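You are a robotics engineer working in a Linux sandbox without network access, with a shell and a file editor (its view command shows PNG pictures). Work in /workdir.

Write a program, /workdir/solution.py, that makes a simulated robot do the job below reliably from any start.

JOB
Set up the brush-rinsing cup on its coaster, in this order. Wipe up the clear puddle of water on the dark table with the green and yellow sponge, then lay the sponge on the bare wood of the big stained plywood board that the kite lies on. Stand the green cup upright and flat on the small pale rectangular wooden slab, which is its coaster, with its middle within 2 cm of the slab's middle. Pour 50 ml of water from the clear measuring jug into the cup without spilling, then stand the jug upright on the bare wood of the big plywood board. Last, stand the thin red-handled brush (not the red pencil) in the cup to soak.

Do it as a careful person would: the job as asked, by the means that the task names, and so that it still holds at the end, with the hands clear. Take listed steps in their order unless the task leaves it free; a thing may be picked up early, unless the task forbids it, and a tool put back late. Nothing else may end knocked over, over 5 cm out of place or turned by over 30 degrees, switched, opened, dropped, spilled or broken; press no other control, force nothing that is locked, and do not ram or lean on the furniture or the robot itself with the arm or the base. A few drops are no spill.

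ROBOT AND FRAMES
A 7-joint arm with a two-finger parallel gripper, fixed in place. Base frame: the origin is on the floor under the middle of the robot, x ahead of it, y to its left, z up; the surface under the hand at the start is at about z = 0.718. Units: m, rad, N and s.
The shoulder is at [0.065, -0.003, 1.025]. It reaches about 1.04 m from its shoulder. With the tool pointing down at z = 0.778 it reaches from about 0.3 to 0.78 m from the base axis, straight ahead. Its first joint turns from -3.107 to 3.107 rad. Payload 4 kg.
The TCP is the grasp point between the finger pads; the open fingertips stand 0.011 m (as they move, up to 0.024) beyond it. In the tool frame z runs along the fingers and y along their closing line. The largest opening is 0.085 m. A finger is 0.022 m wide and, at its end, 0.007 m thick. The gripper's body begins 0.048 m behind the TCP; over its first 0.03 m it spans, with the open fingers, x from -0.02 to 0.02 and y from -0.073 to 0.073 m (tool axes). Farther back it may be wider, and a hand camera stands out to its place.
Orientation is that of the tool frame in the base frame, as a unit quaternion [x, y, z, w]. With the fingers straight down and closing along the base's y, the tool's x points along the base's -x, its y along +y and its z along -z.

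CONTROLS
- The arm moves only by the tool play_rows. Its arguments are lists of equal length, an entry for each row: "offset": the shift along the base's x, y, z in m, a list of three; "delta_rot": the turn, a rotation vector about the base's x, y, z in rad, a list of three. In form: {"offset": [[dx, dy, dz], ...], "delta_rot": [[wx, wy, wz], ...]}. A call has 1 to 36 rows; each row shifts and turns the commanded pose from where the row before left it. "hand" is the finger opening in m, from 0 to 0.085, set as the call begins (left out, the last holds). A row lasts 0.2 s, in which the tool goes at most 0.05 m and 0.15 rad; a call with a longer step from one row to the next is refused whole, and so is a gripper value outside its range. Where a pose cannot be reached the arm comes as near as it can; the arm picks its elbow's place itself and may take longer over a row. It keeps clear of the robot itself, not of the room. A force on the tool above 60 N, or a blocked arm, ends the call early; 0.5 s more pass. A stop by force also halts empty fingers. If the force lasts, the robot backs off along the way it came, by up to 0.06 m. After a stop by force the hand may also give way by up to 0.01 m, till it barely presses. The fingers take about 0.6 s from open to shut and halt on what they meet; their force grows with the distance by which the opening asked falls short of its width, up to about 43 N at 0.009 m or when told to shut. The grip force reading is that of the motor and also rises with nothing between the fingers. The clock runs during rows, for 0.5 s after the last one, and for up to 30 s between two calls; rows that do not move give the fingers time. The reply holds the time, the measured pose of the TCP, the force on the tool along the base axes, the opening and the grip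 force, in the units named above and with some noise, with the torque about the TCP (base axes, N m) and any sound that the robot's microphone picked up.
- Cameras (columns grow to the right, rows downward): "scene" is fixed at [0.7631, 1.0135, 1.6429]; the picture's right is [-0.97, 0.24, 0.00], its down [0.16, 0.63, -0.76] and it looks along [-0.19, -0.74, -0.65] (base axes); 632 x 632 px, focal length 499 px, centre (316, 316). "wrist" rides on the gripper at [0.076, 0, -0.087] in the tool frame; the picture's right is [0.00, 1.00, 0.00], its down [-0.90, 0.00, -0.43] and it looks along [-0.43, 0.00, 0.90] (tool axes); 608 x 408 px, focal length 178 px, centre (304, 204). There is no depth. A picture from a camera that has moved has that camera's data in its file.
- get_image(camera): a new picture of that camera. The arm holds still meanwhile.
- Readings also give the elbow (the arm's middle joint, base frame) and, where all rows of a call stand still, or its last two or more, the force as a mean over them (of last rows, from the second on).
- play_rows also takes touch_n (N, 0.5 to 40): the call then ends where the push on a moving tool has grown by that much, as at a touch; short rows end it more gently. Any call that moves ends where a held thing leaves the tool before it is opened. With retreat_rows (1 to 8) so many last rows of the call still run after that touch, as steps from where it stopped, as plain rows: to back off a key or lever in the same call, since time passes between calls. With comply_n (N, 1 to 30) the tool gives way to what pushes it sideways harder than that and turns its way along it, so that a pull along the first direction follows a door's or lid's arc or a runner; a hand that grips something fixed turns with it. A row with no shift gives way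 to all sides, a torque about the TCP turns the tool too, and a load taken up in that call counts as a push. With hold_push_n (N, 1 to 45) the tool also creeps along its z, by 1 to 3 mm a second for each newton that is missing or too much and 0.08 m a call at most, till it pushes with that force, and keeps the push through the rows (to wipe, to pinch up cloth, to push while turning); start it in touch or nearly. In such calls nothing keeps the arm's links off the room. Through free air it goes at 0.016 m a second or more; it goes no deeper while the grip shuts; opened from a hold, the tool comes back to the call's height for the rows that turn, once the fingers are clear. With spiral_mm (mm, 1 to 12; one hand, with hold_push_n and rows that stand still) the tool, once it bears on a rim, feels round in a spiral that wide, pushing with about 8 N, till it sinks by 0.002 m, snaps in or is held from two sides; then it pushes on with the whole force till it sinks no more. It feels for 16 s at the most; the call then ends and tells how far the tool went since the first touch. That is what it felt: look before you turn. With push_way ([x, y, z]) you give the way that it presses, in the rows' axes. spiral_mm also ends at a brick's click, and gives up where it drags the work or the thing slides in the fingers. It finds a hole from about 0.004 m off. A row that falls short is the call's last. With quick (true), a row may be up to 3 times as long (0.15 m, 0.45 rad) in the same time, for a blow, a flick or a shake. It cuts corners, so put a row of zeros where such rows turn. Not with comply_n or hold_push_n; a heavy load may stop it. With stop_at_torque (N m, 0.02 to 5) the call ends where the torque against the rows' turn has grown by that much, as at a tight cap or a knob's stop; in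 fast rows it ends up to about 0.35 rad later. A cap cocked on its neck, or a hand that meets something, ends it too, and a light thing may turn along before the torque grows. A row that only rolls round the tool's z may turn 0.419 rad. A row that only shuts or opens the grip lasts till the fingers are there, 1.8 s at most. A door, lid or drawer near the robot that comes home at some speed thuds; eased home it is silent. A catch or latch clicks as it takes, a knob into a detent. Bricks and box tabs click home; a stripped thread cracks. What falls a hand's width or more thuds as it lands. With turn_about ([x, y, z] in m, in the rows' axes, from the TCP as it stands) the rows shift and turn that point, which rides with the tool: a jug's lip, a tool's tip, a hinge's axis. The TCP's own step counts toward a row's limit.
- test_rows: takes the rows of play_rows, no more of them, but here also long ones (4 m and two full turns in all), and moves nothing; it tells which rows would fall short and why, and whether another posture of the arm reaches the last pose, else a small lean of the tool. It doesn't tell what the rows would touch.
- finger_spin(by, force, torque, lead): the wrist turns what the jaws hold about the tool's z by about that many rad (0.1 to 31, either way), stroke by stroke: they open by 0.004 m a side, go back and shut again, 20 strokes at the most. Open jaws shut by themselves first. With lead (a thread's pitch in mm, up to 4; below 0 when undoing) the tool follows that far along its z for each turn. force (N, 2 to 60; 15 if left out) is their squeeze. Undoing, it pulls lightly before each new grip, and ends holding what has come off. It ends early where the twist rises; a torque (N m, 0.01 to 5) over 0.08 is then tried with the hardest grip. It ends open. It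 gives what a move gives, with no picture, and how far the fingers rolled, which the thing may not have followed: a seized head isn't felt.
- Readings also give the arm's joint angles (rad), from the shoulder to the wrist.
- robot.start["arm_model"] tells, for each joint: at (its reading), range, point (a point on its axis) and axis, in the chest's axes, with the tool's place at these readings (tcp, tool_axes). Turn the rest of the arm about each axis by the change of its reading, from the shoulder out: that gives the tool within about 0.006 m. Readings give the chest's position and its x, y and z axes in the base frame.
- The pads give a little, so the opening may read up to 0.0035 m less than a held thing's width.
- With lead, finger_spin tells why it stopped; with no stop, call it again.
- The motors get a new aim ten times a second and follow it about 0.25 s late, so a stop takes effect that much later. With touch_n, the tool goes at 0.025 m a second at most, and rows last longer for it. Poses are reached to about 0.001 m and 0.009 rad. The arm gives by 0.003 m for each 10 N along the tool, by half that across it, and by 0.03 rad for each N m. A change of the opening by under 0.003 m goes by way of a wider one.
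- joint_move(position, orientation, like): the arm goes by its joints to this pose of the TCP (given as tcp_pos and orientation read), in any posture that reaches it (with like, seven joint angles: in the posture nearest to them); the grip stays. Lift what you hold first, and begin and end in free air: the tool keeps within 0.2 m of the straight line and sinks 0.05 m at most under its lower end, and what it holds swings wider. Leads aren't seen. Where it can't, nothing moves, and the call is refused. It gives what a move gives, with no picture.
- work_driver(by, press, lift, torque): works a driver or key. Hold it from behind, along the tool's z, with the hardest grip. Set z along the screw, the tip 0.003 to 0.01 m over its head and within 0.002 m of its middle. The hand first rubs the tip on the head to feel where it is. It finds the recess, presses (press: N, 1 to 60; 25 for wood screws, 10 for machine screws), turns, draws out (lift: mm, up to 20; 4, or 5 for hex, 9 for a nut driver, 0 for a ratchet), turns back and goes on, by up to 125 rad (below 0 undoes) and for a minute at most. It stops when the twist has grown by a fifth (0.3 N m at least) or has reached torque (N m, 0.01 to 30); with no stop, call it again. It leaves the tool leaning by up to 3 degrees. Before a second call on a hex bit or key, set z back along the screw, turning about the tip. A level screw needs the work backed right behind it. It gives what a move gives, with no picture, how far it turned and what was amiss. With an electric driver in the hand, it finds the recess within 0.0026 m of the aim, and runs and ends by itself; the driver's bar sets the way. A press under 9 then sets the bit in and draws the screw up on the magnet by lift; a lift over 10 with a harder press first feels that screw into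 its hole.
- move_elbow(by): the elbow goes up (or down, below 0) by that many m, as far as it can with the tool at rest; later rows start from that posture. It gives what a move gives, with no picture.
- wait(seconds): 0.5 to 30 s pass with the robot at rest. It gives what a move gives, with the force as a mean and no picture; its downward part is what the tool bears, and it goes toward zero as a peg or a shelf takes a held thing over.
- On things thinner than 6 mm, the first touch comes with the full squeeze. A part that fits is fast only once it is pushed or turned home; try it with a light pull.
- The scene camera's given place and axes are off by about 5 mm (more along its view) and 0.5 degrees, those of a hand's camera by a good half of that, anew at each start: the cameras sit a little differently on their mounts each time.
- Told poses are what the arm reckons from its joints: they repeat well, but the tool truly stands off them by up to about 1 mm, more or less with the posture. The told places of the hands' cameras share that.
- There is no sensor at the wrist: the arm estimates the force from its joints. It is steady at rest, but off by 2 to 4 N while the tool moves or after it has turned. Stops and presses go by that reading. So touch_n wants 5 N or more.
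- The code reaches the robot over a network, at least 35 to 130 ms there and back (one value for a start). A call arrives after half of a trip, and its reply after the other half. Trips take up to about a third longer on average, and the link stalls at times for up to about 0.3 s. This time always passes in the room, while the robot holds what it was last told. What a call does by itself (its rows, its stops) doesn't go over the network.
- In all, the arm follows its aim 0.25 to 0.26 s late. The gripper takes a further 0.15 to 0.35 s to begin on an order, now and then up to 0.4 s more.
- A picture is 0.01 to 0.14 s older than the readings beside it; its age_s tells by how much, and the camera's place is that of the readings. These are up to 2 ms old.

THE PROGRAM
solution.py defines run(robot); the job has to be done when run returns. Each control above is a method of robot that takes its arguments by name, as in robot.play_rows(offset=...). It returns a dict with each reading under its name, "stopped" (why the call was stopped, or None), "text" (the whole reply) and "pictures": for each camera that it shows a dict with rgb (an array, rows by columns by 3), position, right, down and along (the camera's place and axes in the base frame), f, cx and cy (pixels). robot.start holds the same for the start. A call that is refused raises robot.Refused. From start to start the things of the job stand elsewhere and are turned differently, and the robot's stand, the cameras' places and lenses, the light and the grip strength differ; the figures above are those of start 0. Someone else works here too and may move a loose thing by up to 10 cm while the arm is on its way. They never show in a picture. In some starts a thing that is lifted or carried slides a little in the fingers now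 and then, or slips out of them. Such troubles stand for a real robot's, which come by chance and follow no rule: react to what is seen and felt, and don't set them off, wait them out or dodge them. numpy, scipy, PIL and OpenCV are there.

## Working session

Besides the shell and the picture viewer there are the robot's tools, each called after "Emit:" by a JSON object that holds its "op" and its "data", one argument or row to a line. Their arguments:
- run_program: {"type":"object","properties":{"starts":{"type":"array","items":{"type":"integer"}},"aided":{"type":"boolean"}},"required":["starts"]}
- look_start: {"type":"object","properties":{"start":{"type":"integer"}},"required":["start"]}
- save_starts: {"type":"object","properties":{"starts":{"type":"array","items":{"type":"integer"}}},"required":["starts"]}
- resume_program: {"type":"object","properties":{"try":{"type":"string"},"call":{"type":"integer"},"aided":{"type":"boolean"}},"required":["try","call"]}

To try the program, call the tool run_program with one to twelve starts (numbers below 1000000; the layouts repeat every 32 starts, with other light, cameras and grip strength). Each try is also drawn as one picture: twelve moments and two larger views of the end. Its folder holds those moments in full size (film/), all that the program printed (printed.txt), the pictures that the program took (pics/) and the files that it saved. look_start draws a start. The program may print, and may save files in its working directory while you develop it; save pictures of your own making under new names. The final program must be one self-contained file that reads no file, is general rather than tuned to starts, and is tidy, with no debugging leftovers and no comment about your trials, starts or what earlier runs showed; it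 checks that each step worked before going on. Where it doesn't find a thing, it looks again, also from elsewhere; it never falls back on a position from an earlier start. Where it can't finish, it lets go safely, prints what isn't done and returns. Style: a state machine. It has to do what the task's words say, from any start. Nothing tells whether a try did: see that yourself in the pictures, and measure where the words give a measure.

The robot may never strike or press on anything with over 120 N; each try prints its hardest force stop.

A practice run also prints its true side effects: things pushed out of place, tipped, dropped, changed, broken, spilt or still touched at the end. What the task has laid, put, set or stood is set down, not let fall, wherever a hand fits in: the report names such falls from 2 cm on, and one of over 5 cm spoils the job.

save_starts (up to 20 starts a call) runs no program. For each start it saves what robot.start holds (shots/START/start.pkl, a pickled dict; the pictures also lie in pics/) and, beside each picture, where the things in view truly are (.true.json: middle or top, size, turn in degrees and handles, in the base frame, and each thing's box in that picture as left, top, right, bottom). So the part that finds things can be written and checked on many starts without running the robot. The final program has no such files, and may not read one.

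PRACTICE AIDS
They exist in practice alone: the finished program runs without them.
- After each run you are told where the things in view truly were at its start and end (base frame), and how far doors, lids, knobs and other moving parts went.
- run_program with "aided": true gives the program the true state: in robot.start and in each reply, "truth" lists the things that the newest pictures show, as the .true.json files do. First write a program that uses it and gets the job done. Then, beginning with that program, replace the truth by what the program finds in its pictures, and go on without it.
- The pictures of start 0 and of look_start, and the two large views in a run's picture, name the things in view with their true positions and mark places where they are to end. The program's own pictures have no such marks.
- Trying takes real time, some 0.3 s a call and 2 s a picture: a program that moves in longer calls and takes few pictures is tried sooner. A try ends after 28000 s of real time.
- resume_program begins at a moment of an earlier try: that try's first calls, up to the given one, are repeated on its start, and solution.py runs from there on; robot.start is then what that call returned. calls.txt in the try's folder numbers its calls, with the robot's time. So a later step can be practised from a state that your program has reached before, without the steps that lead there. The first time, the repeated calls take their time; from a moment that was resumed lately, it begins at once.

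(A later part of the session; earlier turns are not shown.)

```bash
cd /workdir/dev && cat parts/40_arm.py parts/50_hand.py
```

```text
# ---------------------------------------------------------------- arm

class Trouble(Exception):
    """A step did not go as it should."""


class Kinematics:
    """The arm's joints, for telling beforehand which ways it can go."""

    MARGIN = 0.10

    def __init__(self, start):
        model = start["arm_model"]
        chest = Pose(start["chest position"], np.transpose(start["chest axes"]))
        self.rest = np.array(model["at"])
        self.low, self.high = np.transpose(model["range"]) + [[self.MARGIN], [-self.MARGIN]]
        self.low[3] += 0.15
        self.points = chest(model["point"])
        self.axes = unit(model["axis"]) @ chest.R.T
        self.crosses = [np.cross(np.eye(3), axis) for axis in self.axes]
        self.tool = chest @ Pose(model["tcp"], np.transpose(model["tool_axes"]))
        self.pivot = at_height(self.points[0], 0)

    def forward(self, joints):
        R, shift, points, axes = np.eye(3), np.zeros(3), [], []
        for point, axis, K, a in zip(self.points, self.axes, self.crosses, joints - self.rest):
            points.append(R @ point + shift)
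            axes.append(R @ axis)
            R = R @ (np.eye(3) + np.sin(a) * K + (1 - np.cos(a)) * K @ K)
            shift = points[-1] - R @ point
        return Pose(shift, R) @ self.tool, np.array(points), np.array(axes)

    def first_guess(self, goal):
        wrist = goal([0, 0, -0.31]) - self.pivot
        joints = np.array([bearing(wrist), 0.6, 0.0, 1.4, 0.0, 1.1, 0.0])
        M = self.forward(joints)[0].R.T @ goal.R
        joints[6] = -np.arctan2(M[1, 0] - M[0, 1], M[0, 0] + M[1, 1])
        return joints

    def solve(self, goal, near=None):
        """Joint angles for a pose, or None where the arm doesn't get there."""
        joints = self.first_guess(goal) if near is None else np.array(near, float)
        for _ in range(25):
            joints = np.clip(joints, self.low, self.high)
            pose, points, axes = self.forward(joints)
            error = np.r_[goal.p - pose.p, 0.3 * turn_between(pose.R, goal.R)]
            if np.linalg.norm(error) < 5e-4:
                return joints
            J = np.vstack([np.cross(axes, pose.p - points).T, 0.3 * axes.T])
            for _ in range(2):
                step = J.T @ np.linalg.solve(J @ J.T + 1e-4 * np.eye(6), error)
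                stuck = np.where(step < 0, joints <= self.low, joints >= self.high)
                if not stuck.any():
                    break
                J[:, stuck] = 0
            joints = joints + step * min(1.0, 0.3 / (np.abs(step).max() + 1e-9))
        return None

    def trace(self, poses, joints=None):
        """The joint angles along a list of poses, or None where one is out of reach."""
        chain = []
        for pose in poses:
            solved = self.solve(pose, joints)
            if solved is None or (chain and np.abs(solved - joints).max() > 1.0):
                return None
            joints = solved
            chain.append(joints)
        return np.array(chain)

    def strain(self, chain):
        """Grows as the joints near their ends or the wrist nears being straight."""
        room = np.minimum(chain - self.low, self.high - chain).min()
        return max(0.0, 0.2 - room) + max(0.0, 0.45 - np.abs(chain[:, 5]).min())

    def polar(self, pose):
        """Bearing, reach, height, yaw against the bearing, and the lean's two parts."""
        offset = pose.p - self.pivot
        axis = np.cross(-UP, pose.R[:, 2])
        lean = axis * np.arccos(np.clip(-pose.R[2, 2], -1, 1)) / max(np.linalg.norm(axis), 1e-9)
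        yaw = bearing((turn(-lean) @ pose.R)[:, 0])
        return np.r_[bearing(offset), np.hypot(*offset[:2]), offset[2],
                     wrap(yaw - bearing(offset)), (turn(-yaw * UP) @ lean)[:2]]

    def swings(self, start, goal):
        """Two lists of poses that lead round the robot's stand, one for each way of the wrist."""
        a, b = self.polar(start), self.polar(goal)
        short = wrap(b[3] - a[3])
        for roll in (short, short - np.copysign(2 * np.pi, short)):
            b[3] = a[3] + roll
            count = int(np.abs((b - a) * [20, 35, 35, 5, 6, 6]).max()) + 2
            yield [Pose(self.pivot + reach * heading(side) + z * UP,
                        turn((side + yaw) * UP) @ turn([*lean, 0]) @ tool_axes(0))
                   for side, reach, z, yaw, *lean in np.linspace(a, b, count)]


class Arm:
    """Moves the robot and keeps its newest readings."""

    ROW_TIME, MOST_ROWS = 0.2, 36

    def __init__(self, robot):
        self.robot = robot
        self.reading = robot.start
        self.kinematics = Kinematics(robot.start)
        self.mount, self.gains = np.zeros(6), np.ones(3)
        self.newest = View(robot.start["pictures"]["wrist"], gap=self.gap)
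        self.camera = self.pose.inverse() @ self.newest.told

    @property
    def pose(self):
        return Pose(self.reading["tcp_pos"],
                    Rotation.from_quat(self.reading["orientation"]).as_matrix())

    @property
    def joints(self):
        return np.array(self.reading["joint angles"])

    @property
    def gap(self):
        return self.reading["finger_gap"]

    @property
    def touched(self):
        return "changed by as much as was asked" in self.reading["text"]

    def play(self, poses, **options):
        """One call with a row for each pose. Tells whether it ran to its end."""
        steps = list(zip([self.pose] + poses, poses))
        self.reading = self.robot.play_rows(
            offset=[(b.p - a.p).tolist() for a, b in steps],
            delta_rot=[turn_between(a.R, b.R).tolist() for a, b in steps], **options)
        DBG_READING(self, options)
        return not self.reading["stopped"]

    def follow(self, poses, speed=0.2, spin=0.6, **options):
        """Goes through the poses, easing in and out. Tells whether it got through unstopped."""
        way = [self.pose] + list(poses)
        lengths = np.array([a.gap_to(b) for a, b in zip(way, way[1:])])
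        clock = np.r_[0, np.cumsum((lengths / [speed, spin]).max(1) / self.ROW_TIME + 1e-6)]
        ramp = 0 if options.keys() & {"touch_n", "hold_push_n"} else 3
        calls = int(np.ceil(clock[-1] / (self.MOST_ROWS - ramp)))
        rows = np.arange(int(np.ceil(clock[-1] / calls)) + ramp)
        paces = np.minimum(np.minimum(rows, rows[::-1]), ramp) + 1.0
        for call in range(calls):
            times = clock[-1] * (call + np.cumsum(paces) / paces.sum()) / calls
            places = np.interp(times, clock, np.arange(len(way)))
            legs = np.minimum(places.astype(int), len(way) - 2)
            if not self.play([way[i].toward(way[i + 1], s - i) for i, s in zip(legs, places)],
                             **options):
                return False
        return True

    def move(self, poses, **options):
        """Like follow, for ways that should be free."""
        if not self.follow(poses, **options):
            raise Trouble("the arm was stopped: " + self.reading["stopped"])
        distance, angle = self.pose.gap_to(poses[-1])
        if distance > 0.008 or angle > 0.06:
            raise Trouble("the arm fell short of its aim")

    def take_posture(self, goal, joints):
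        self.reading = self.robot.joint_move(
            position=goal.p.tolist(), orientation=Rotation.from_matrix(goal.R).as_quat().tolist(),
            like=joints.tolist())
        DBG_READING(self, "posture")
        if self.reading["stopped"]:
            raise Trouble("the arm was stopped: " + self.reading["stopped"])

    def grip(self, opening):
        self.play([self.pose], hand=float(opening))

    def wait(self, seconds):
        self.reading = self.robot.wait(seconds=seconds)
        DBG_READING(self, "wait")

    def look(self):
        picture = self.robot.get_image(camera="wrist")["pictures"]["wrist"]
        DBG_PIC(self)
        self.newest = View(picture, self.mount, self.gains, self.gap)
        return self.newest

    def pose_in(self, view):
        """Where the tool was when this picture was taken."""
        return view.told @ self.camera.inverse()

    def foresee(self, pose):
        """A view that tells what the camera would cover with the tool at this pose."""
        view = copy.copy(self.newest)
        view.pose = pose @ self.camera
        return view


# ---------------------------------------------------------------- hand

def hand_spheres(gap):
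    """Spheres round the fingers, gripper, camera and wrist: x, y, z in the tool, and radius."""
    tip = np.interp(gap, [0.02, 0.06, WIDEST], [0.024, 0.019, 0.011])
    half = np.array([[x, gap / 2 + 0.0035, tip - back, 0.006]
                     for x in (-0.006, 0.006) for back in (0.005, 0.015, 0.026)]
                    + [[0, gap / 2 + 0.012, tip - 0.045, 0.018], [0, gap / 3 + 0.025, -0.062, 0.024],
                       [0.055, 0.028, -0.15, 0.028]])
    middle = [[0, 0, -0.095, 0.04], [-0.04, 0, -0.085, 0.026], [0.083, 0, -0.1, 0.024],
              [0, 0, -0.15, 0.05], [0, 0, -0.2, 0.05], [0, 0, -0.25, 0.05], [0, 0, -0.31, 0.06]]
    return np.vstack([half, half * [1, -1, 1, 1], middle])


class Hand:
    """Moves the gripper, and what it holds, between the things on the table."""

    OVER_ALL = TABLE_Z + 0.21
    POSTURE_HEIGHT = TABLE_Z + 0.28

    def __init__(self, arm, things):
        self.arm, self.kinematics, self.things = arm, arm.kinematics, things
        self.held, self.hold, self.taken_at, self.gaps = None, None, None, None
        self.stand = vessel_surface(0.09, 0.09, 0.4) + self.kinematics.pivot + TABLE_Z * UP

    def others(self, *spared):
        return [thing for thing in self.things
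                if thing.pose is not None and thing is not self.held and thing not in spared]

    def obstacles(self, *spared):
        return cKDTree(np.vstack([self.stand] + [t.pose(t.surface) for t in self.others(*spared)]))

    def spheres(self, gap, load=None, hold=None):
        if load is None:
            return hand_spheres(gap)
        points = hold(load.surface[::3])
        return np.vstack([hand_spheres(gap), np.c_[points, np.full(len(points), 0.005)]])

    @staticmethod
    def room(poses, spheres, obstacles):
        """For each pose: how near the spheres come to an obstacle, up to 0.04 m."""
        distance = obstacles.query([pose(spheres[:, :3]) for pose in poses],
                                   distance_upper_bound=0.1)[0]
        return np.minimum((distance - spheres[:, 3]).min(1), 0.04)

    def outward(self, p):
        return bearing(at_height(p, 0) - self.kinematics.pivot)

    def way_to(self, goal, least_z):
        """Poses that lead up, round and down to the goal, no higher than needed; or None."""
        start = self.arm.pose
        spheres, obstacles = self.spheres(self.arm.gap, self.held, self.hold), self.obstacles()
        for z in np.arange(least_z, TABLE_Z + 0.42, 0.025):
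            ends = [pose.raised_to(max(z, pose.p[2])) for pose in (start, goal)]
            for poses in self.kinematics.swings(*ends):
                if self.kinematics.trace(poses + [goal], self.arm.joints) is not None:
                    room = self.room(poses, spheres, obstacles)
                    if room.min() > min(0.025, room[0] - 0.003, room[-1] - 0.003):
                        return poses + [goal]
                    break
        return None

    def go(self, goal, least_z):
        way = self.way_to(goal, least_z)
        if way is None:
            raise Trouble("there is no free way for the hand")
        self.arm.move(way, **self.pace)

    @property
    def pace(self):
        if isinstance(self.held, (Cup, Jug)):
            return {"speed": 0.09, "spin": 0.35}
        return {"speed": 0.14 if self.held else 0.22, "spin": 0.7}

    def travel(self, goal):
        """Takes the empty hand over everything to a high pose, and the arm to an easy posture."""
        joints = self.kinematics.solve(goal)
        if joints is None:
            raise Trouble("a place above the table is out of reach")
        way = self.way_to(goal, self.OVER_ALL)
        if way:
            self.arm.follow(way, **self.pace)
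        if np.abs(self.arm.joints - joints).max() > 0.35 or self.arm.pose.gap_to(goal)[0] > 0.01:
            if self.arm.pose.p[2] < self.OVER_ALL + 0.015:
                self.rise()
            self.arm.take_posture(goal, joints)

    def rise(self):
        here = self.arm.pose
        for inward in (0, 0.06, 0.12, 0.18, -0.06):
            goal = here.raised_to(self.POSTURE_HEIGHT).shifted(-inward * heading(self.outward(here.p)))
            way = self.way_to(goal, here.p[2] + 0.06)
            if way:
                return self.arm.move(way, **self.pace)
        raise Trouble("there is no free way up")

    def look_down_on(self, spot, roll=0.0, z=POSTURE_HEIGHT):
        """A picture of a spot from above, with the empty hand."""
        for lean in (0.1, 0.3, -0.1, 0.5, -0.3):
            R = tool_axes(self.outward(spot) + roll, lean)
            aim = at_height(spot, TABLE_Z + 0.04) - 0.065 * R[:, 0]
            goal = Pose(aim + R[:, 2] * (z - aim[2]) / R[2, 2], R)
            if apart(goal.p, self.kinematics.pivot) > 0.24 and self.kinematics.solve(goal) is not None:
                self.travel(goal)
                return self.arm.look()
        raise Trouble("a place to look from is out of reach")

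    def unblocked(self, view, *spared, tool=None):
        """The view without the parts that things hide, the held one included."""
        bodies = [thing.body() for thing in self.others(*spared)]
        bodies += [t.pose(t.HANDLE * [1.06, 2, 1]) for t in self.others(*spared) if isinstance(t, Jug)]
        if self.held:
            bodies.append(((tool or self.arm.pose_in(view)) @ self.hold)(self.held.shape))
        return view.without(*bodies)

    def look_at(self, points, R, least_z, spared=(), unlike=None):
        """Goes the least way that gives a clear sight of these points, and takes a picture."""
        here, middle = self.arm.pose.p, np.mean(points, 0)
        forward = unit(np.cross(UP, R[:, 1]))
        places = [at_height(middle, z) - ahead * forward + aside * R[:, 1]
                  for z in least_z + np.arange(0, 0.2, 0.03) for ahead in np.arange(-0.09, 0.25, 0.03)
                  for aside in (0, 0.06, -0.06, 0.12, -0.12, 0.18, -0.18)]
        for p in sorted(places, key=lambda p: np.linalg.norm(p - here) + apart(p, middle) + 2 * p[2]):
            pose = Pose(p, R)
            view = self.arm.foresee(pose)
            if unlike is not None and apart(view.pose.p, unlike.pose.p) < 0.08:
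                continue
            if (view.covers(points) > 0.95 and self.is_roomy(pose)
                    and self.unblocked(view, *spared, tool=pose).covers(points) > 0.9):
                way = self.way_to(pose, least_z)
                if way:
                    self.arm.move(way, **self.pace)
                    return self.arm.look()
        raise Trouble("there is no clear sight")

    def is_roomy(self, pose):
        spheres = self.spheres(self.arm.gap, self.held, self.hold)
        return self.room([pose], spheres, self.obstacles())[0] > 0.025

    def easiest(self, options, spheres, *spared, dearest=np.inf):
        """Of (cost, poses) pairs, the poses with the most room and the least strain; or None."""
        obstacles, best = self.obstacles(*spared), (dearest, None)
        for cost, poses in sorted(options, key=lambda option: option[0]):
            room = self.room(poses, spheres, obstacles).min()
            cost += 40 * max(0.0, 0.025 - room)
            if room > 0.001 and cost < best[0]:
                chain = self.kinematics.trace(poses)
                if chain is not None and cost + 2 * self.kinematics.strain(chain) < best[0]:
                    best = (cost + 2 * self.kinematics.strain(chain), poses)
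        DBG("easiest", round(best[0], 2)) if best[1] else None
        return best[1]

    def approach(self, ready, opening):
        """Brings the empty hand to the pose from which it takes a thing."""
        if abs(self.arm.gap - opening) > 0.003:
            self.arm.grip(opening)
        near = apart(ready.p, self.arm.pose.p) < 0.02 and self.arm.pose.gap_to(ready)[1] < 0.2
        least_z = ready.p[2] if near else self.OVER_ALL
        if self.way_to(ready, least_z) is None:
            self.travel(ready.raised_to(self.POSTURE_HEIGHT))
        self.go(ready, least_z)

    def shut_on(self, thing, opening, gaps):
        """Grips a thing; gaps are the least and the most opening that show that it is held."""
        self.arm.grip(opening)
        self.gaps = gaps
        if not self.feels_load():
            raise Trouble(f"the fingers missed the {thing.name}")
        self.held, self.taken_at = thing, thing.pose
        self.hold = self.arm.pose.inverse() @ thing.pose

    def feels_load(self):
        return self.gaps[0] <= self.arm.gap <= self.gaps[1] and self.arm.reading["finger_force"] > 1.5

    def lift(self, by):
        self.arm.move([self.arm.pose.shifted(by * UP)], speed=0.06)

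    def check_hold(self, view=None):
        """Sees that the thing is still in the fingers, and how it sits there."""
        view = view or self.arm.look()
        tool = self.arm.pose_in(view)
        pose = self.held.in_hand(view, tool, tool @ self.hold)
        if pose is None:
            raise Trouble(f"the {self.held.name} is not to be seen in the fingers")
        self.hold = tool.inverse() @ pose

    def carrying(self, pose):
        """The tool's pose that has the held thing at this pose."""
        return pose @ self.hold.inverse()

    def touch_down(self, goal, leeway=0.012):
        """Lowers the hand until it bears on something. Returns how far above the goal that was."""
        heights = []
        for _ in range(3):
            if self.arm.follow([goal.shifted(-leeway * UP)], speed=0.018, touch_n=6):
                raise Trouble("nothing was felt under the hand")
            if not self.arm.touched:
                raise Trouble("the arm was stopped: " + self.arm.reading["stopped"])
            height = self.arm.pose.p[2] - goal.p[2]
            DBG("touch", round(height, 4))
            if height < 0.003 or any(abs(height - h) < 0.002 for h in heights):
                break
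            heights.append(height)
            self.arm.play([self.arm.pose.shifted(0.008 * UP)])
        return height

    def let_go(self, opening, back):
        """Opens the fingers and draws the hand back along them."""
        if self.held:
            self.held.pose = self.arm.pose @ self.hold
        self.held = None
        self.arm.grip(opening)
        self.arm.move([self.arm.pose @ Pose([0, 0, -back])], speed=0.07)
```

```bash
cd /workdir/dev && head -c 29000 parts/60_job.py
```

```text
# ---------------------------------------------------------------- plans

HANDLE_GRIP = Pose([-0.094, 0, 0.122], tool_axes(0, 0.75))
RIM_GRIPS = [standing([0, 0], 0, place) @ Pose([0.0578, 0, 0.135], turn([0, 0.06, 0]))
             @ Pose([0, 0, 0], tool_axes(side, lean))
             for lean in (0, 0.35, -0.35) for side in (np.pi / 2, -np.pi / 2)
             for place in np.radians([-135, -100, -65, 65, 100, 135])]
STAND_OFF = Pose([0, 0, -0.075])
ALL_ROUND = np.radians(np.arange(-180, 180, 10))


def plan_grasp(hand, thing, grips, opening, pose=None, dearest=np.inf):
    """Of (cost, grip) pairs, the tool's pose for the one that suits best; or None."""
    options = []
    for cost, grip in grips:
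        grasp = (pose or thing.pose) @ grip
        options.append((cost + 0.03 * hand.arm.pose.gap_to(grasp)[1],
                        [grasp @ STAND_OFF, grasp, grasp.shifted(0.04 * UP), grasp.shifted(0.1 * UP)]))
    poses = hand.easiest(options, hand.spheres(opening), thing, dearest=dearest)
    return poses and poses[1]


def plan_setting(hand, spot, z, yaws):
    """The tool's pose that has the held thing upright at a spot, turned as suits best."""
    options = []
    for yaw in yaws:
        goal = hand.carrying(standing(spot, z, yaw))
        options.append((0.1 * hand.arm.pose.gap_to(goal)[1],
                        [goal.shifted(0.1 * UP), goal.shifted(0.04 * UP), goal, goal @ STAND_OFF]))
    poses = hand.easiest(options, hand.spheres(WIDEST))
    if poses is None:
        raise Trouble(f"the hand can't set the {hand.held.name} down there")
    return poses[2]


def free_places(hand, ground, thing, near, yaws):
    """Poses on the bare table with room for a thing, the nearest first."""
    obstacles = hand.obstacles(thing)
    shifts = patch(*[np.arange(-0.24, 0.25, 0.04)] * 2, 0)
    for shift in sorted(shifts, key=np.linalg.norm):
        for yaw in yaws:
            pose = standing(near + shift, TABLE_Z - thing.shape[:, 2].min(), yaw)
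            points = pose(thing.surface)
            if (ground.grid.read(ground.table, points).min() > 0.5
                    and obstacles.query(points)[0].min() > 0.02):
                yield pose


def plan_jug_turn(hand, ground, jug):
    """A grip on the rim, and the poses through which the jug goes till its handle is at hand."""
    def passage(target, swing):
        start = jug.pose.shifted(0.035 * UP)
        there = Pose(target.p + 0.035 * UP, start.R)
        slide = np.linspace(0, 1, int(apart(start.p, there.p) / 0.03) + 2)
        return ([start.toward(there, share) for share in slide]
                + [there @ Pose([0, 0, 0], turn(angle * UP))
                   for angle in np.linspace(0, swing, int(abs(swing) / 0.25) + 2)])

    pivot, outward = hand.kinematics.pivot, hand.outward(jug.pose.p)
    handy = pivot + np.clip(apart(jug.pose.p, pivot), 0.5, 0.62) * heading(outward)
    yaws = sorted(outward + np.array([-0.7, 0, 0.7]), key=lambda yaw: abs(wrap(yaw - jug.pose.yaw)))
    for dearest in (0.5, 1.5):
        for target in itertools.islice(free_places(hand, ground, jug, handy, yaws), 30):
            if not plan_grasp(hand, jug, [(0, HANDLE_GRIP)], 0.05, target, dearest=0.4):
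                continue
            short = wrap(target.yaw - jug.pose.yaw)
            for swing in (short, short - np.copysign(2 * np.pi, short)):
                way = passage(target, swing)
                if hand.obstacles(jug).query([pose(jug.surface) for pose in way[1:]])[0].min() < 0.01:
                    continue
                options = [(0.2 * abs(grip.R[2, 0]),
                            [jug.pose @ grip @ STAND_OFF] + [p @ grip for p in [jug.pose, *way, target]]
                            + [target @ grip @ STAND_OFF]) for grip in RIM_GRIPS]
                poses = hand.easiest(options, hand.spheres(0.035), jug, dearest=dearest)
                if poses:
                    return jug.pose.inverse() @ poses[1], way + [target]
    raise Trouble("there is no way to bring the jug's handle round")


def plan_strokes(hand, slab, wet, margin):
    """Tool poses that lead the held sponge over these wet places, past the things round them."""
    sponge, obstacles = hand.held, hand.obstacles(slab)
    grid = Grid(wet.min(0) - 0.045, wet.max(0) + 0.045, 0.004)
    centres = grid.points(TABLE_Z).reshape(-1, 3)
    outline = rectangle(sponge.LENGTH, sponge.width, 0)
    wet = wet[::len(wet) // 300 + 1]
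    best = (-np.inf, None)
    for yaw in ALL_ROUND:
        flat = standing([0, 0], 0, yaw)
        tool = hand.carrying(flat)
        joints = hand.kinematics.solve(tool.shifted(centres.mean(0)))
        if joints is None:
            continue
        spheres = hand.spheres(hand.arm.gap, sponge, hand.hold)
        free = centres[slab.distance(centres[:, None] + flat(outline)).min(1) > margin]
        distance = obstacles.query(free[:, None] + tool(spheres[:, :3]), distance_upper_bound=0.07)[0]
        free = free[(distance - spheres[:, 3]).min(1) > 0.003]
        if len(free):
            local = np.abs((wet - free[:, None, :2]) @ flat.R[:2, :2])
            depth = np.minimum(([sponge.LENGTH / 2, sponge.width / 2] - local).min(-1), 0.012)
            merit = (100 * depth.max(0).mean() + 20 * depth.max(0).min()
                     - 0.02 * hand.arm.pose.gap_to(tool)[1] - 0.3 * hand.kinematics.strain(joints[None]))
            best = max(best, (merit, (tool, free, depth)), key=lambda entry: entry[0])
    if best[1] is None:
        raise Trouble("the sponge can't get at the water")
    tool, free, depth = best[1]
    covered = depth >= depth.max(0) - 0.002
    stops, left = [], np.ones(len(wet), bool)
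    while left.any():
        stop = np.argmax(covered[:, left].sum(1) - np.linalg.norm(free[:, :2] - wet.mean(0), axis=1))
        stops.append(free[stop])
        left &= ~covered[stop]
    ring = sorted(stops[1:], key=lambda p: bearing(p - stops[0]))
    corners = [stops[0], *ring, *ring[:1], *(stops[0] + circle(0.008, 0, 4)), stops[0]]
    path = np.vstack([np.linspace(a, b, int(apart(a, b) / 0.008) + 2)
                      for a, b in zip(corners, corners[1:])])
    DBG("strokes", round(best[0], 2), round(np.degrees(tool.yaw)), len(stops), depth.max(0).min().round(4))
    return [tool.shifted(p) for p in free[cKDTree(free).query(path)[1]]]


class Pouring:
    """The jug's poses round the cup: it faces one way, and waits on one side between pours."""

    WAITING, READY = np.radians([45, 56])
    TILTS = np.radians([0, 20, 40, 55, 70, 90])
    LIP_HEIGHTS = [0.16, 0.155, 0.085, 0.045, 0.018, 0.012]

    def __init__(self, hand, cup):
        self.hand, self.cup = hand, cup
        options, choices = [], {}
        for self.yaw, self.side in itertools.product(ALL_ROUND, (1, -1)):
            poses = ([self.beside(tilt) for tilt in (0, 0.4, self.WAITING)]
                     + [self.over(tilt) for tilt in np.radians([45, 60, 72, 84])])
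            options.append((0.05 * hand.arm.pose.gap_to(poses[0])[1]
                            + 0.2 * apart(hand.arm.pose.p, poses[0].p), poses))
            choices[id(poses)] = self.yaw, self.side
        poses = hand.easiest(options, hand.spheres(hand.arm.gap, hand.held, hand.hold), cup)
        if poses is None:
            raise Trouble("the arm can't tip the jug over the cup")
        self.yaw, self.side = choices[id(poses)]
        DBG("pouring", np.degrees(self.yaw), self.side)

    def over(self, tilt):
        R = turn(self.yaw * UP) @ turn([0, tilt, 0])
        height = Cup.HEIGHT + np.interp(tilt, self.TILTS, self.LIP_HEIGHTS)
        lip = self.cup.pose.p + height * UP - 0.012 * heading(self.yaw)
        return self.hand.carrying(Pose(lip - R @ Jug.LIP, R))

    def beside(self, tilt):
        return self.over(tilt).shifted(turn(self.yaw * UP) @ [0.04, 0.17 * self.side, 0])

    def sweep(self, start, end):
        return [self.over(tilt) for tilt in np.linspace(start, end, 7)[1:]]


# ---------------------------------------------------------------- the job

class State(enum.Enum):
    SURVEY = "look the table over"
    TAKE_SPONGE = "take the sponge"
    WIPE = "wipe up the puddle"
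    LAY_SPONGE = "lay the sponge on the board"
    TAKE_CUP = "take the cup"
    STAND_CUP = "stand the cup on its coaster"
    TAKE_JUG = "take the jug"
    TURN_JUG = "bring the jug's handle round"
    POUR = "pour 50 ml into the cup"
    STAND_JUG = "stand the jug on the board"
    TAKE_BRUSH = "take the brush"
    SOAK_BRUSH = "stand the brush in the cup"
    INSPECT = "look the work over"
    PUT_BACK = "put down what the hand holds"
    RECOVER = "get clear"
    GIVE_UP = "let go safely"
    END = "end"


class Job:
    """The state machine. Each state is a method of that name, which returns the next state."""

    DOSE, FIRST_TILT, ML_PER_RAD = 50.0, np.radians(68), np.degrees(14.0)
    MOST_VISITS = 10
    LOOKOUTS = [(0.36, 0.50, 0.4, 0.2), (0.33, 0.22, 0.0, 0.15), (0.33, -0.10, 0.0, 0.15),
                (0.50, 0.40, 0.6, 0.3), (0.57, 0.12, 0.0, 0.3)]

    def __init__(self, robot):
        self.arm = Arm(robot)
        self.slab, self.jug, self.brush = Slab(), Jug(), Brush()
        self.cup, self.sponge = Cup(self.slab), Sponge(self.slab)
        self.things = [self.slab, self.cup, self.jug, self.sponge, self.brush]
        self.hand, self.ground = Hand(self.arm, self.things), Ground()
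        self.steps = {State.WIPE: (self.sponge, State.TAKE_SPONGE),
                      State.LAY_SPONGE: (self.sponge, State.TAKE_SPONGE),
                      State.STAND_CUP: (self.cup, State.TAKE_CUP),
                      State.POUR: (self.jug, State.TAKE_JUG),
                      State.STAND_JUG: (self.jug, State.TAKE_JUG),
                      State.SOAK_BRUSH: (self.brush, State.TAKE_BRUSH)}
        self.done, self.visits = set(), collections.Counter()
        self.puddle, self.passes = None, 0
        self.first_content, self.last_tilt = None, None

    def run(self):
        state = State.SURVEY
        while state is not State.END:
            self.visits[state] += 1
            if self.visits[state] > self.MOST_VISITS:
                state = State.GIVE_UP
            DBG("==", state.name, self.arm.reading["t"])
            try:
                state = getattr(self, state.name.lower())()
            except (Trouble, self.arm.robot.Refused) as trouble:
                print(f"Could not {state.value}: {trouble}")
                state = State.END if state is State.GIVE_UP else State.RECOVER
        undone = [step.value for step in self.steps if step not in self.done]
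        print("Not done: " + "; ".join(undone) if undone else "The job is done.")

    def next_state(self):
        if self.puddle is None:
            return State.SURVEY
        for step, (thing, taking) in self.steps.items():
            if step not in self.done:
                if self.hand.held is thing:
                    return step
                return State.PUT_BACK if self.hand.held else taking
        return State.INSPECT

    def finish(self, step, holds=True):
        """Notes whether a step's result holds, and goes on with the first one that doesn't."""
        (self.done.add if holds else self.done.discard)(step)
        return self.next_state()

    # ------------------------------------------------------------ looking

    def search(self, thing, views):
        spared = [self.slab, self.brush] if thing is self.slab else self.things
        return thing.search([self.hand.unblocked(view, *spared) for view in views])

    def sight(self, thing, *views):
        """Notes where these views show a thing. Tells whether they do."""
        pose = self.search(thing, views)
        thing.pose = pose or thing.pose
        return pose is not None

    def notice_moves(self, view):
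        """Follows the things that someone has moved, as far as this view shows them."""
        for thing in self.hand.others(self.brush):
            if view.covers(thing.body()) > 0.3:
                pose = self.search(thing, [view])
                if pose and 0.012 < apart(pose.p, thing.pose.p) < 0.15:
                    print(f"The {thing.name} is no longer where it was.")
                    thing.pose = pose

    def lookouts(self):
        """Pictures from all over the table, from other places each time round."""
        wander = self.visits[State.RECOVER]
        for x, y, yaw, lean in self.LOOKOUTS:
            shift = 0.03 * min(wander, 1) * heading(2.4 * wander)
            self.hand.travel(Pose([x, y, TABLE_Z + 0.32] + shift,
                                  tool_axes(yaw + 0.3 * np.sin(2 * wander), lean)))
            yield self.arm.look()

    def locate(self, thing):
        """Finds a thing anew: from above its last place, from higher up, then from all over."""
        def views():
            if thing.pose is not None:
                for roll, higher in (0, 0), (0.9, 0.08), (-0.9, 0.08):
                    yield self.hand.look_down_on(thing.middle(), roll, Hand.POSTURE_HEIGHT + higher)
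            yield from self.lookouts()

        for view in views():
            self.notice_moves(view)
            if self.sight(thing, view):
                return view
        raise Trouble(f"the {thing.name} is not to be found")

    def survey(self):
        self.arm.gains = np.ones(3)
        views = list(self.lookouts())
        self.arm.gains = colour_gains(views)
        for view in views:
            view.rgb *= self.arm.gains.astype(np.float32)
        for thing in self.slab, self.cup:
            if not any(self.sight(thing, view) for view in views):
                raise Trouble(f"the {thing.name} is not to be found")
        between = (self.slab.pose.p + self.cup.pose.p) / 2
        close_views = [self.hand.look_down_on(between, roll, TABLE_Z + 0.235)
                       for roll in (-2.0, -0.5, 1.2)]
        self.arm.mount = fit_mount(views + close_views, [self.slab, self.cup])
        for thing in self.things:
            if not self.sight(thing, *views, *close_views) and thing is not self.brush:
                self.locate(thing)
        for view in views:
            self.ground.map_board(self.hand.unblocked(view))
        self.ground.board_spot([])
        views += close_views
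        clear_views = [self.hand.unblocked(view) for view in views]
        puddles = find_water(clear_views, Grid(AREA_LOW, AREA_HIGH, 0.002), 0.0018)
        if not puddles:
            raise Trouble("the puddle is not to be found")
        self.puddle = puddles[0]
        DBG("puddle", len(self.puddle), self.puddle.mean(0))
        self.ground.map_table(views, clear_views, self.puddle)
        return self.next_state()

    # ------------------------------------------------------------ taking and setting down

    def close_in(self, thing, grips, opening):
        """Brings the open fingers before a thing, and starts over if it is moved meanwhile.

        Returns the tool's pose for the grip.
        """
        def plan():
            grasp = plan_grasp(self.hand, thing, grips(), opening)
            if grasp is None:
                raise Trouble(f"the hand can't get at the {thing.name}")
            return grasp

        grasp, confirmed = plan(), False
        for _ in range(4):
            self.hand.approach(grasp @ STAND_OFF, opening)
            in_sight = self.sight(thing, self.arm.look()) or confirmed
            if not in_sight:
                self.locate(thing)
            planned, grasp = grasp, plan()
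            distance, angle = planned.gap_to(grasp)
            confirmed = distance < 0.012 and angle < 0.2
            if in_sight and confirmed:
                self.arm.move([grasp @ Pose([0, 0, -0.045])], speed=0.08)
                return grasp
        raise Trouble(f"the {thing.name} does not stay in one place")

    def enclose(self, grasp):
        if not self.arm.follow([grasp], speed=0.025, touch_n=8):
            self.arm.move([self.arm.pose @ STAND_OFF], speed=0.06)
            raise Trouble("the fingers met something")

    def set_down(self, goal, opening):
        """Lowers the held thing until it rests, and lets go if that is where it should rest."""
        if self.hand.touch_down(goal) > (0.008 if self.hand.held is self.jug else 0.02):
            self.hand.lift(0.04)
            raise Trouble(f"the {self.hand.held.name} came to bear too high up")
        self.arm.play([self.arm.pose.shifted(0.001 * UP)])
        self.hand.let_go(opening, 0.075)

    def put_back(self):
        hand, thing, place = self.hand, self.hand.held, self.hand.taken_at
        if hand.obstacles(self.slab).query(place(thing.surface))[0].min() < 0.005:
            place = next(free_places(hand, self.ground, thing, place.p, [place.yaw]), place)
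        for _ in range(2):
            above = hand.carrying(place).shifted(0.07 * UP)
            hand.go(above, above.p[2])
            with contextlib.suppress(Trouble):
                hand.check_hold()
        hand.touch_down(hand.carrying(place), leeway=0.03)
        hand.let_go(min(self.arm.gap + 0.03, WIDEST), 0.075)
        for thing in self.slab, self.cup:
            self.locate(thing)
        return self.next_state()

    def recover(self):
        hand = self.hand
        self.arm.wait(0.5)
        if hand.held and hand.feels_load():
            return State.PUT_BACK
        if hand.held:
            print(f"The {hand.held.name} has left the fingers.")
        if hand.held or self.arm.pose.p[2] < Hand.OVER_ALL:
            hand.let_go(min(self.arm.gap + 0.025, WIDEST), 0.04)
        return self.next_state()

    def give_up(self):
        if self.hand.held and self.hand.feels_load():
            self.put_back()
        self.hand.let_go(min(self.arm.gap + 0.025, WIDEST), 0.04)
        self.hand.rise()
        return State.END

    # ------------------------------------------------------------ sponge

    def take_sponge(self):
        sponge = self.sponge

        def grips():
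            return [(abs(lean) + 2 * abs(cant),
                     Pose([0, 0, sponge.height + 0.001], tool_axes(yaw, lean) @ turn([cant, 0, 0])))
                    for yaw in (0, np.pi) for lean in (0, 0.2, -0.2, 0.4, -0.4)
                    for cant in (0, 0.15, -0.15)]

        self.locate(sponge)
        self.enclose(self.close_in(sponge, grips, WIDEST))
        self.hand.shut_on(sponge, 0.74 * sponge.width, (0.65 * sponge.width, sponge.width))
        self.hand.lift(0.035)
        self.hand.check_hold()
        return self.next_state()

    def water_left(self):
        """The places of the puddle that two new pictures show wet, and their area."""
        hand, middle = self.hand, self.puddle.mean(0)
        points = np.c_[self.puddle, np.full(len(self.puddle), TABLE_Z)][::10]
        views = []
        for _ in range(2):
            views.append(hand.look_at(points, self.arm.pose.R, self.skimming_height(),
                                      [self.slab], views[0] if views else None))
            hand.check_hold(views[-1])
            self.notice_moves(views[-1])
        grid = Grid.around(middle, 0.12, 0.001)
        patches = find_water([hand.unblocked(view) for view in views], grid, 1e-5)
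        near = [p for p in patches if cKDTree(self.puddle).query(p.mean(0))[0] < 0.035]
        DBG("water", [(len(p), p.mean(0).round(3).tolist()) for p in near])
        wet = np.vstack(near + [np.empty((0, 2))])
        return wet, len(wet) * grid.step ** 2

    def skimming_height(self):
        """The tool's height that has the held thing a little above the table."""
        return self.hand.carrying(standing([0, 0], TABLE_Z + 0.035)).p[2]

    def wipe(self):
        wet, area = self.water_left()
        if self.passes and area < (0.4e-4 if self.passes < 4 else 3e-4):
            return self.finish(State.WIPE)
        if not self.passes:
            wet = np.vstack([wet, self.puddle])
        strokes = plan_strokes(self.hand, self.slab, wet, 0.001 - 0.002 * min(self.passes, 3))
        self.hand.go(strokes[0].shifted(0.025 * UP), self.skimming_height())
        height = self.hand.touch_down(strokes[0])
        self.arm.wait(1.5)
        self.arm.move([pose.shifted(height * UP) for pose in strokes], speed=0.025)
        self.passes += 1
        self.hand.lift(0.035)
        return State.WIPE

    def lay_sponge(self):
        hand, ground, sponge = self.hand, self.ground, self.sponge

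        def choose():
            taken = [(thing.middle(), 0.09) for thing in hand.others()]
            if State.STAND_JUG not in self.done:
                taken.append((ground.board_spot([]), 0.1))
            spot = ground.board_spot(taken)
            return spot, plan_setting(hand, spot, BOARD_Z, ALL_ROUND)

        spot, goal = choose()
        view = hand.look_at(circle(0.055, 0) + at_height(spot, BOARD_Z), goal.R,
                            self.skimming_height() + 0.01)
        hand.check_hold(view)
        ground.map_board(hand.unblocked(view))
        spot, goal = choose()
        hand.go(goal.shifted(0.025 * UP), self.skimming_height() + 0.01)
        self.set_down(goal, WIDEST)
        self.locate(sponge)
        return self.finish(State.LAY_SPONGE, ground.is_on_board(sponge))

    # ------------------------------------------------------------ cup

    def take_cup(self):
        def grips():
            return [(0.1 * abs(wrap(yaw - sideways)), Pose([0, 0, Cup.HEIGHT - 0.018], tool_axes(yaw)))
                    for yaw in ALL_ROUND]

        self.locate(self.slab)
        self.locate(self.cup)
        sideways = wrap(2 * bearing(self.cup.pose.p - self.slab.pose.p) - np.pi) / 2
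        self.enclose(self.close_in(self.cup, grips, WIDEST))
        self.hand.shut_on(self.cup, 0.069, (0.072, 0.082))
        self.hand.lift(0.03)
        self.hand.check_hold()
        return self.next_state()

    def stand_cup(self):
        hand, slab = self.hand, self.slab
        top = slab.pose(rectangle(0.9 * Slab.LENGTH, 0.9 * Slab.WIDTH, Slab.HEIGHT))
        goal = plan_setting(hand, slab.pose.p, TABLE_Z + Slab.HEIGHT, ALL_ROUND)
        hand.go(goal.shifted(0.022 * UP), self.skimming_height())
        view = self.arm.look()
        hand.check_hold(view)
        if not slab.lies_unmoved(hand.unblocked(view, slab)):
            wider = top + 0.6 * (top - top.mean(0))
            if not self.sight(slab, hand.look_at(wider, goal.R, self.skimming_height(), self.things)):
                raise Trouble("the slab is not where it was")
            if apart(slab.pose.p, top.mean(0)) > 0.005:
                return State.STAND_CUP
            hand.go(goal.shifted(0.022 * UP), self.skimming_height())
        self.set_down(goal, WIDEST)
        return self.finish(State.STAND_CUP, self.cup_is_centred(self.locate(self.cup), 0.012))

    def cup_is_centred(self, view, within=0.018):
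        self.sight(self.slab, view)
        DBG("cup off centre", apart(self.cup.pose.p, self.slab.pose.p))
        return apart(self.cup.pose.p, self.slab.pose.p) < within

    # ------------------------------------------------------------ jug

    def take_jug(self):
        grips = [(0, HANDLE_GRIP)]
        self.locate(self.jug)
        if not plan_grasp(self.hand, self.jug, grips, 0.05, dearest=0.6):
            return State.TURN_JUG
        self.enclose(self.close_in(self.jug, lambda: grips, 0.05))
        self.hand.shut_on(self.jug, 0.0, (0.016, 0.027))
        self.hand.lift(0.03)
        self.hand.check_hold()
        return self.next_state()

    def turn_jug(self):
        hand, planned_for = self.hand, self.jug.pose
        grip, way = plan_jug_turn(hand, self.ground, self.jug)
        grasp = self.close_in(self.jug, lambda: [(0, grip)], 0.035)
        if apart(self.jug.pose.p, planned_for.p) > 0.012:
            self.arm.move([grasp @ STAND_OFF])
            return State.TAKE_JUG
        self.enclose(grasp)
        hand.shut_on(self.jug, 0.0, (-0.002, 0.009))
        hand.lift(0.035)
        self.arm.move([hand.carrying(pose) for pose in way[1:-1]], speed=0.09, spin=0.5)
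        self.set_down(hand.carrying(way[-1]), 0.035)
        return State.TAKE_JUG

    def pour(self):
        hand, arm, cup = self.hand, self.arm, self.cup
        pouring = Pouring(hand, cup)
        hand.go(pouring.beside(0), pouring.beside(0).p[2])
        for tilt in np.radians(25), Pouring.WAITING:
            hand.check_hold()
            arm.move([pouring.beside(tilt)], speed=0.08, spin=0.25)
        for _ in range(12):
            arm.wait(1.0)
            view = arm.look()
            hand.check_hold(view)
            if not self.sight(cup, view):
                raise Trouble("the cup is not where it was")
            if not self.cup_is_centred(view):
                return self.finish(State.STAND_CUP, False)
            content = cup.content(view)
            if self.last_tilt is None:
                self.first_content = content
            missing = self.DOSE - (content - self.first_content)
            DBG("CONTENT", round(content, 1), "missing", round(missing, 1), "after", self.last_tilt and np.degrees(self.last_tilt).round(2))
            if missing < 3:
                print(f"Poured {self.DOSE - missing:.0f} ml.")
                arm.move([pouring.beside(0)], speed=0.08, spin=0.25)
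                hand.check_hold()
                return self.finish(State.POUR)
            self.pour_once(pouring, self.FIRST_TILT if self.last_tilt is None
                           else self.last_tilt + min(missing, 30) / self.ML_PER_RAD)
            arm.move([pouring.over(Pouring.WAITING), pouring.beside(Pouring.WAITING)],
                     speed=0.08, spin=0.2)
        raise Trouble("the water in the cup does not rise as it should")

    def pour_once(self, pouring, tilt):
        """Tips the jug this far over the cup, unless either has shifted on the way there."""
        hand, arm, ready = self.hand, self.arm, Pouring.READY
        arm.move([pouring.beside(Pouring.WAITING), pouring.over(Pouring.WAITING)]
                 + pouring.sweep(Pouring.WAITING, ready), speed=0.07, spin=0.15)
        view = arm.look()
        hand.check_hold(view)
        seen, agreement = self.cup.fit([view], self.cup.pose, Cup.SLIDES)
        DBG("cup under the lip", round(agreement, 2), (seen.p - self.cup.pose.p).round(4))
        if (agreement < 0.3 or apart(seen.p, self.cup.pose.p) > 0.008
                or arm.pose.gap_to(pouring.over(ready))[1] > 0.08):
            return
        self.last_tilt = min(tilt, np.radians(84))
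        try:
            arm.move(pouring.sweep(ready, self.last_tilt), speed=0.04, spin=0.06)
            arm.wait(3.0)
        finally:
            reached = (arm.pose @ hand.hold).tilt
            arm.move(pouring.sweep(reached, ready), speed=0.05, spin=0.12)
        arm.wait(1.0)

    def stand_jug(self):
        hand, jug = self.hand, self.jug

        def choose():
            return self.ground.board_spot([(thing.middle(), 0.07) for thing in hand.others()])

        spot = choose()
        goal = plan_setting(hand, spot, BOARD_Z, hand.outward(spot) + np.linspace(-0.6, 0.6, 7))
        hand.go(goal.shifted(0.075 * UP), goal.p[2] + 0.11)
        self.notice_moves(self.arm.look())
        if apart(choose(), spot) > 0.015:
            return State.STAND_JUG
        self.set_down(goal, 0.05)
        view = hand.look_down_on(jug.middle())
        return self.finish(State.STAND_JUG, jug.stands_at(view, jug.pose))

    # ------------------------------------------------------------ brush

    def take_brush(self):
        def grips():
            return [(5 * abs(back - 0.13) + 0.5 * (0.45 - lean),
                     Pose([-back, 0, -0.003], tool_axes(0, lean)) @ Pose(-PAD_CORNER))
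                    for back in (0.115, 0.13, 0.145, 0.16) for lean in (0.45, 0.25, 0.05)]

        self.locate(self.brush)
        grasp = self.close_in(self.brush, grips, 0.024)
        self.arm.move([grasp.shifted(0.02 * UP)], speed=0.08)
        self.hand.touch_down(grasp)
        self.arm.play([self.arm.pose.shifted(0.0012 * UP)])
        self.hand.shut_on(self.brush, 0.0, (0.003, 0.011))
        self.hand.lift(0.03)
        self.hand.check_hold()
        return self.next_state()

    def soak_brush(self):
        hand, cup = self.hand, self.cup

        def inside(yaw):
            """The tool's pose with the brush leaning in the cup much as it will rest there."""
            tip = cup.pose.p + 0.015 * heading(yaw) + (Cup.FLOOR + 0.004) * UP
            return hand.carrying(Pose(tip, turn(yaw * UP) @ turn([0, np.radians(63), 0])))

        clear = (Cup.HEIGHT + 0.02) * UP
        options = [(0.05 * self.arm.pose.gap_to(goal)[1], [goal.shifted(clear), goal, goal @ STAND_OFF])
                   for goal in map(inside, ALL_ROUND)]
        poses = hand.easiest(options, hand.spheres(0.03), cup)
        if poses is None:
            raise Trouble("the hand can't get to the cup")
        yaw = (poses[1] @ hand.hold).yaw
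        hand.go(poses[0], self.arm.pose.p[2])
        view = self.arm.look()
        hand.check_hold(view)
        if not self.sight(c
```

```bash
cd /workdir/dev && tail -c +28900 parts/60_job.py; cat common.py; cat lg.sh; cat ed.py; ls /workdir /workdir/runs | head -80
```

```text
m.pose.p[2])
        view = self.arm.look()
        hand.check_hold(view)
        if not self.sight(cup, view):
            raise Trouble("the cup is not where it was")
        if not self.cup_is_centred(view):
            return self.finish(State.STAND_CUP, False)
        goal = inside(yaw)
        if goal.gap_to(poses[1])[0] > 0.012 or goal.gap_to(poses[1])[1] > 0.1:
            return State.SOAK_BRUSH
        self.arm.move([goal.shifted(clear)], speed=0.05)
        if not self.arm.follow([goal], speed=0.025, touch_n=8) and self.arm.pose.p[2] > goal.p[2] + 0.015:
            hand.lift(0.1)
            raise Trouble("the brush met something on its way in")
        self.arm.grip(0.012)
        hand.let_go(0.03, 0.075)
        return self.finish(State.SOAK_BRUSH)

    def inspect(self):
        hand, cup = self.hand, self.cup
        views = [hand.look_down_on(cup.pose.p + 0.07 * side * heading(hand.outward(cup.pose.p) + 1.57))
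                 for side in (1, -1)]
        if not self.sight(cup, *views):
            views = [self.locate(cup)]
        self.finish(State.STAND_CUP, self.cup_is_centred(views[0]))
        self.finish(State.SOAK_BRUSH, self.brush.stands_in(cup, views))
        self.locate(self.sponge)
        self.finish(State.LAY_SPONGE, self.ground.is_on_board(self.sponge))
        view = hand.look_down_on(self.jug.middle())
        state = self.finish(State.STAND_JUG, self.jug.stands_at(view, self.jug.pose))
        return State.END if state is State.INSPECT else state


def run(robot):
    Job(robot).run()
import pickle, json, numpy as np, cv2
def load(s):
    d=pickle.load(open(f'/workdir/shots/{s}/start.pkl','rb'))
    t={}
    for c in ('wrist','scene'):
        for th in json.load(open(f'/workdir/shots/{s}/pics/000_{c}.true.json'))['things']:
            t.setdefault(th['name'],th)
    return d,t
def save(n,im): cv2.imwrite('/workdir/dev/'+n,im[...,::-1] if im.ndim==3 else im)
def tile(ims,nc):
    ims=list(ims)
    while len(ims)%nc: ims.append(np.zeros_like(ims[0]))
    return np.vstack([np.hstack(ims[i:i+nc]) for i in range(0,len(ims),nc)])
import glob,os
def pics(run,cam=None):
    out=[]
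    d=rundir(run)
    for f in sorted(glob.glob(d+'/pics/*.png')):
        if cam and cam not in os.path.basename(f): continue
        p=json.load(open(f[:-4]+'.json'))
        for k in ('position','right','down','along'): p[k]=np.array(p[k])
        p['rgb']=cv2.imread(f)[...,::-1].copy(); p['name']=os.path.basename(f)[:-4]
        out.append(p)
    return out
def views(run):
    import sol
    d=rundir(run)
    meta=json.load(open(d+'/picmeta.json')); P=pics(run); P=P[len(P)-len(meta):]
    m=np.array(meta[-1]['mount']); out=[]
    for p,x in zip(P,meta):
        v=sol.View(p,m,np.array(meta[-1].get('gains',1.0)),x['gap']) if 'wrist' in p['name'] else sol.View(p)
        v.tool=sol.Pose(x['p'],x['R']); v.gap=x['gap']; v.wrist='wrist' in p['name']; out.append(v)
    return out
def lab(im,t):
    im=np.ascontiguousarray(np.clip(im,0,255).astype(np.uint8)); cv2.putText(im,str(t),(3,16),0,0.55,(255,255,0),2); return im
def sheet(run,idx,nc=3,sc=1.0,crop=None):
    V=views(run); ims=[]
    for i in idx:
        im=V[i].rgb
        if im.shape[0]!=408: im=cv2.copyMakeBorder(cv2.resize(im,(408,408)),0,0,100,100,0)
        if crop: im=im[crop[1]:crop[3],crop[0]:crop[2]]
        ims.append(lab(cv2.resize(im,None,fx=sc,fy=sc,interpolation=cv2.INTER_CUBIC if sc>1 else cv2.INTER_AREA),i))
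    save('a.png',tile(ims,nc))
def overlay(v,outs,size=440,pad=12,t=''):
    uv=np.vstack([o[0] for o in outs]); lo=np.maximum(uv.min(0)-pad,0); hi=np.minimum(uv.max(0)+pad,v.rgb.shape[1::-1]); s=size/(hi-lo).max()
    im=cv2.warpAffine(v.rgb,np.array([[s,0,-s*lo[0]],[0,s,-s*lo[1]]]),(size,size),flags=cv2.INTER_CUBIC); im=lab(im*1.25,t)
    for o,c in zip(outs,[(255,0,0),(255,255,0),(255,0,255),(0,0,255)]*3):
        for p in (o[0] if len(o)<3 else o[0][o[2]]): cv2.circle(im,tuple(np.round((p-lo)*s*16).astype(int).tolist()),14,c,-1,cv2.LINE_AA,4)
    return im

def rundir(run):
    return f'/workdir/runs/{run[0]:03d}_start{run[1]}' if isinstance(run,tuple) else glob.glob(f'/workdir/runs/{run:03d}_*')[0]
S7=[0,3,5,7,9,13,15,17,23,26,28]
def setup(s,run=7):
    import sol
    d,t=load(s); P=pics((run,s),'wrist'); g=sol.colour_gains([sol.View(p,gap=.085) for p in P]); V=[sol.View(p,None,g,0.085) for p in P]
    slab=sol.Slab(); cup=sol.Cup(slab); D=sol.DBG; sol.DBG=lambda *a:0
    for th in (slab,cup): th.pose=th.search(V)
    sol.fit_mount(V,[slab,cup])
    for th in (slab,cup): th.pose=th.search(V)
    sol.DBG=D
    return V,t,slab,cup
def ov(v,pts,size=300,pad=15,t=''): return overlay(v,[(v.project(p),0) for p in pts],size,pad,t)
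#!/bin/sh
# lg.sh run start : short log
grep -v "^slab [0-9]\|^cup [0-9]\|^jug [0-9]\|^sponge [0-9]\|^brush [0-9]\|^     \.\|^easiest" /workdir/runs/$(printf %03d $1)_start$2/log.txt | tr '\n' ';' | sed 's/;== /\n/g; s/  */ /g; s/np.float64//g' | cut -c1-${3:-1500}; echo
def sub(f,a,b,n=1):
    s=open('/workdir/dev/parts/'+f).read(); assert s.count(a)>=1,(f,a); open('/workdir/dev/parts/'+f,'w').write(s.replace(a,b) if n==0 else s.replace(a,b,n))
def cut(f,a,b,new):
    s=open('/workdir/dev/parts/'+f).read(); i=s.index(a); j=s.index(b,i) if b else len(s); open('/workdir/dev/parts/'+f,'w').write(s[:i]+new+s[j:])
/workdir:
dev
pics
runs
shots
solution.py
start0

/workdir/runs:
003_start0
004_start1
005_start1
006_start1
007_start0
007_start13
007_start15
007_start17
007_start20
007_start23
007_start26
007_start28
007_start3
007_start5
007_start7
007_start9
008_start3
009_start3
```

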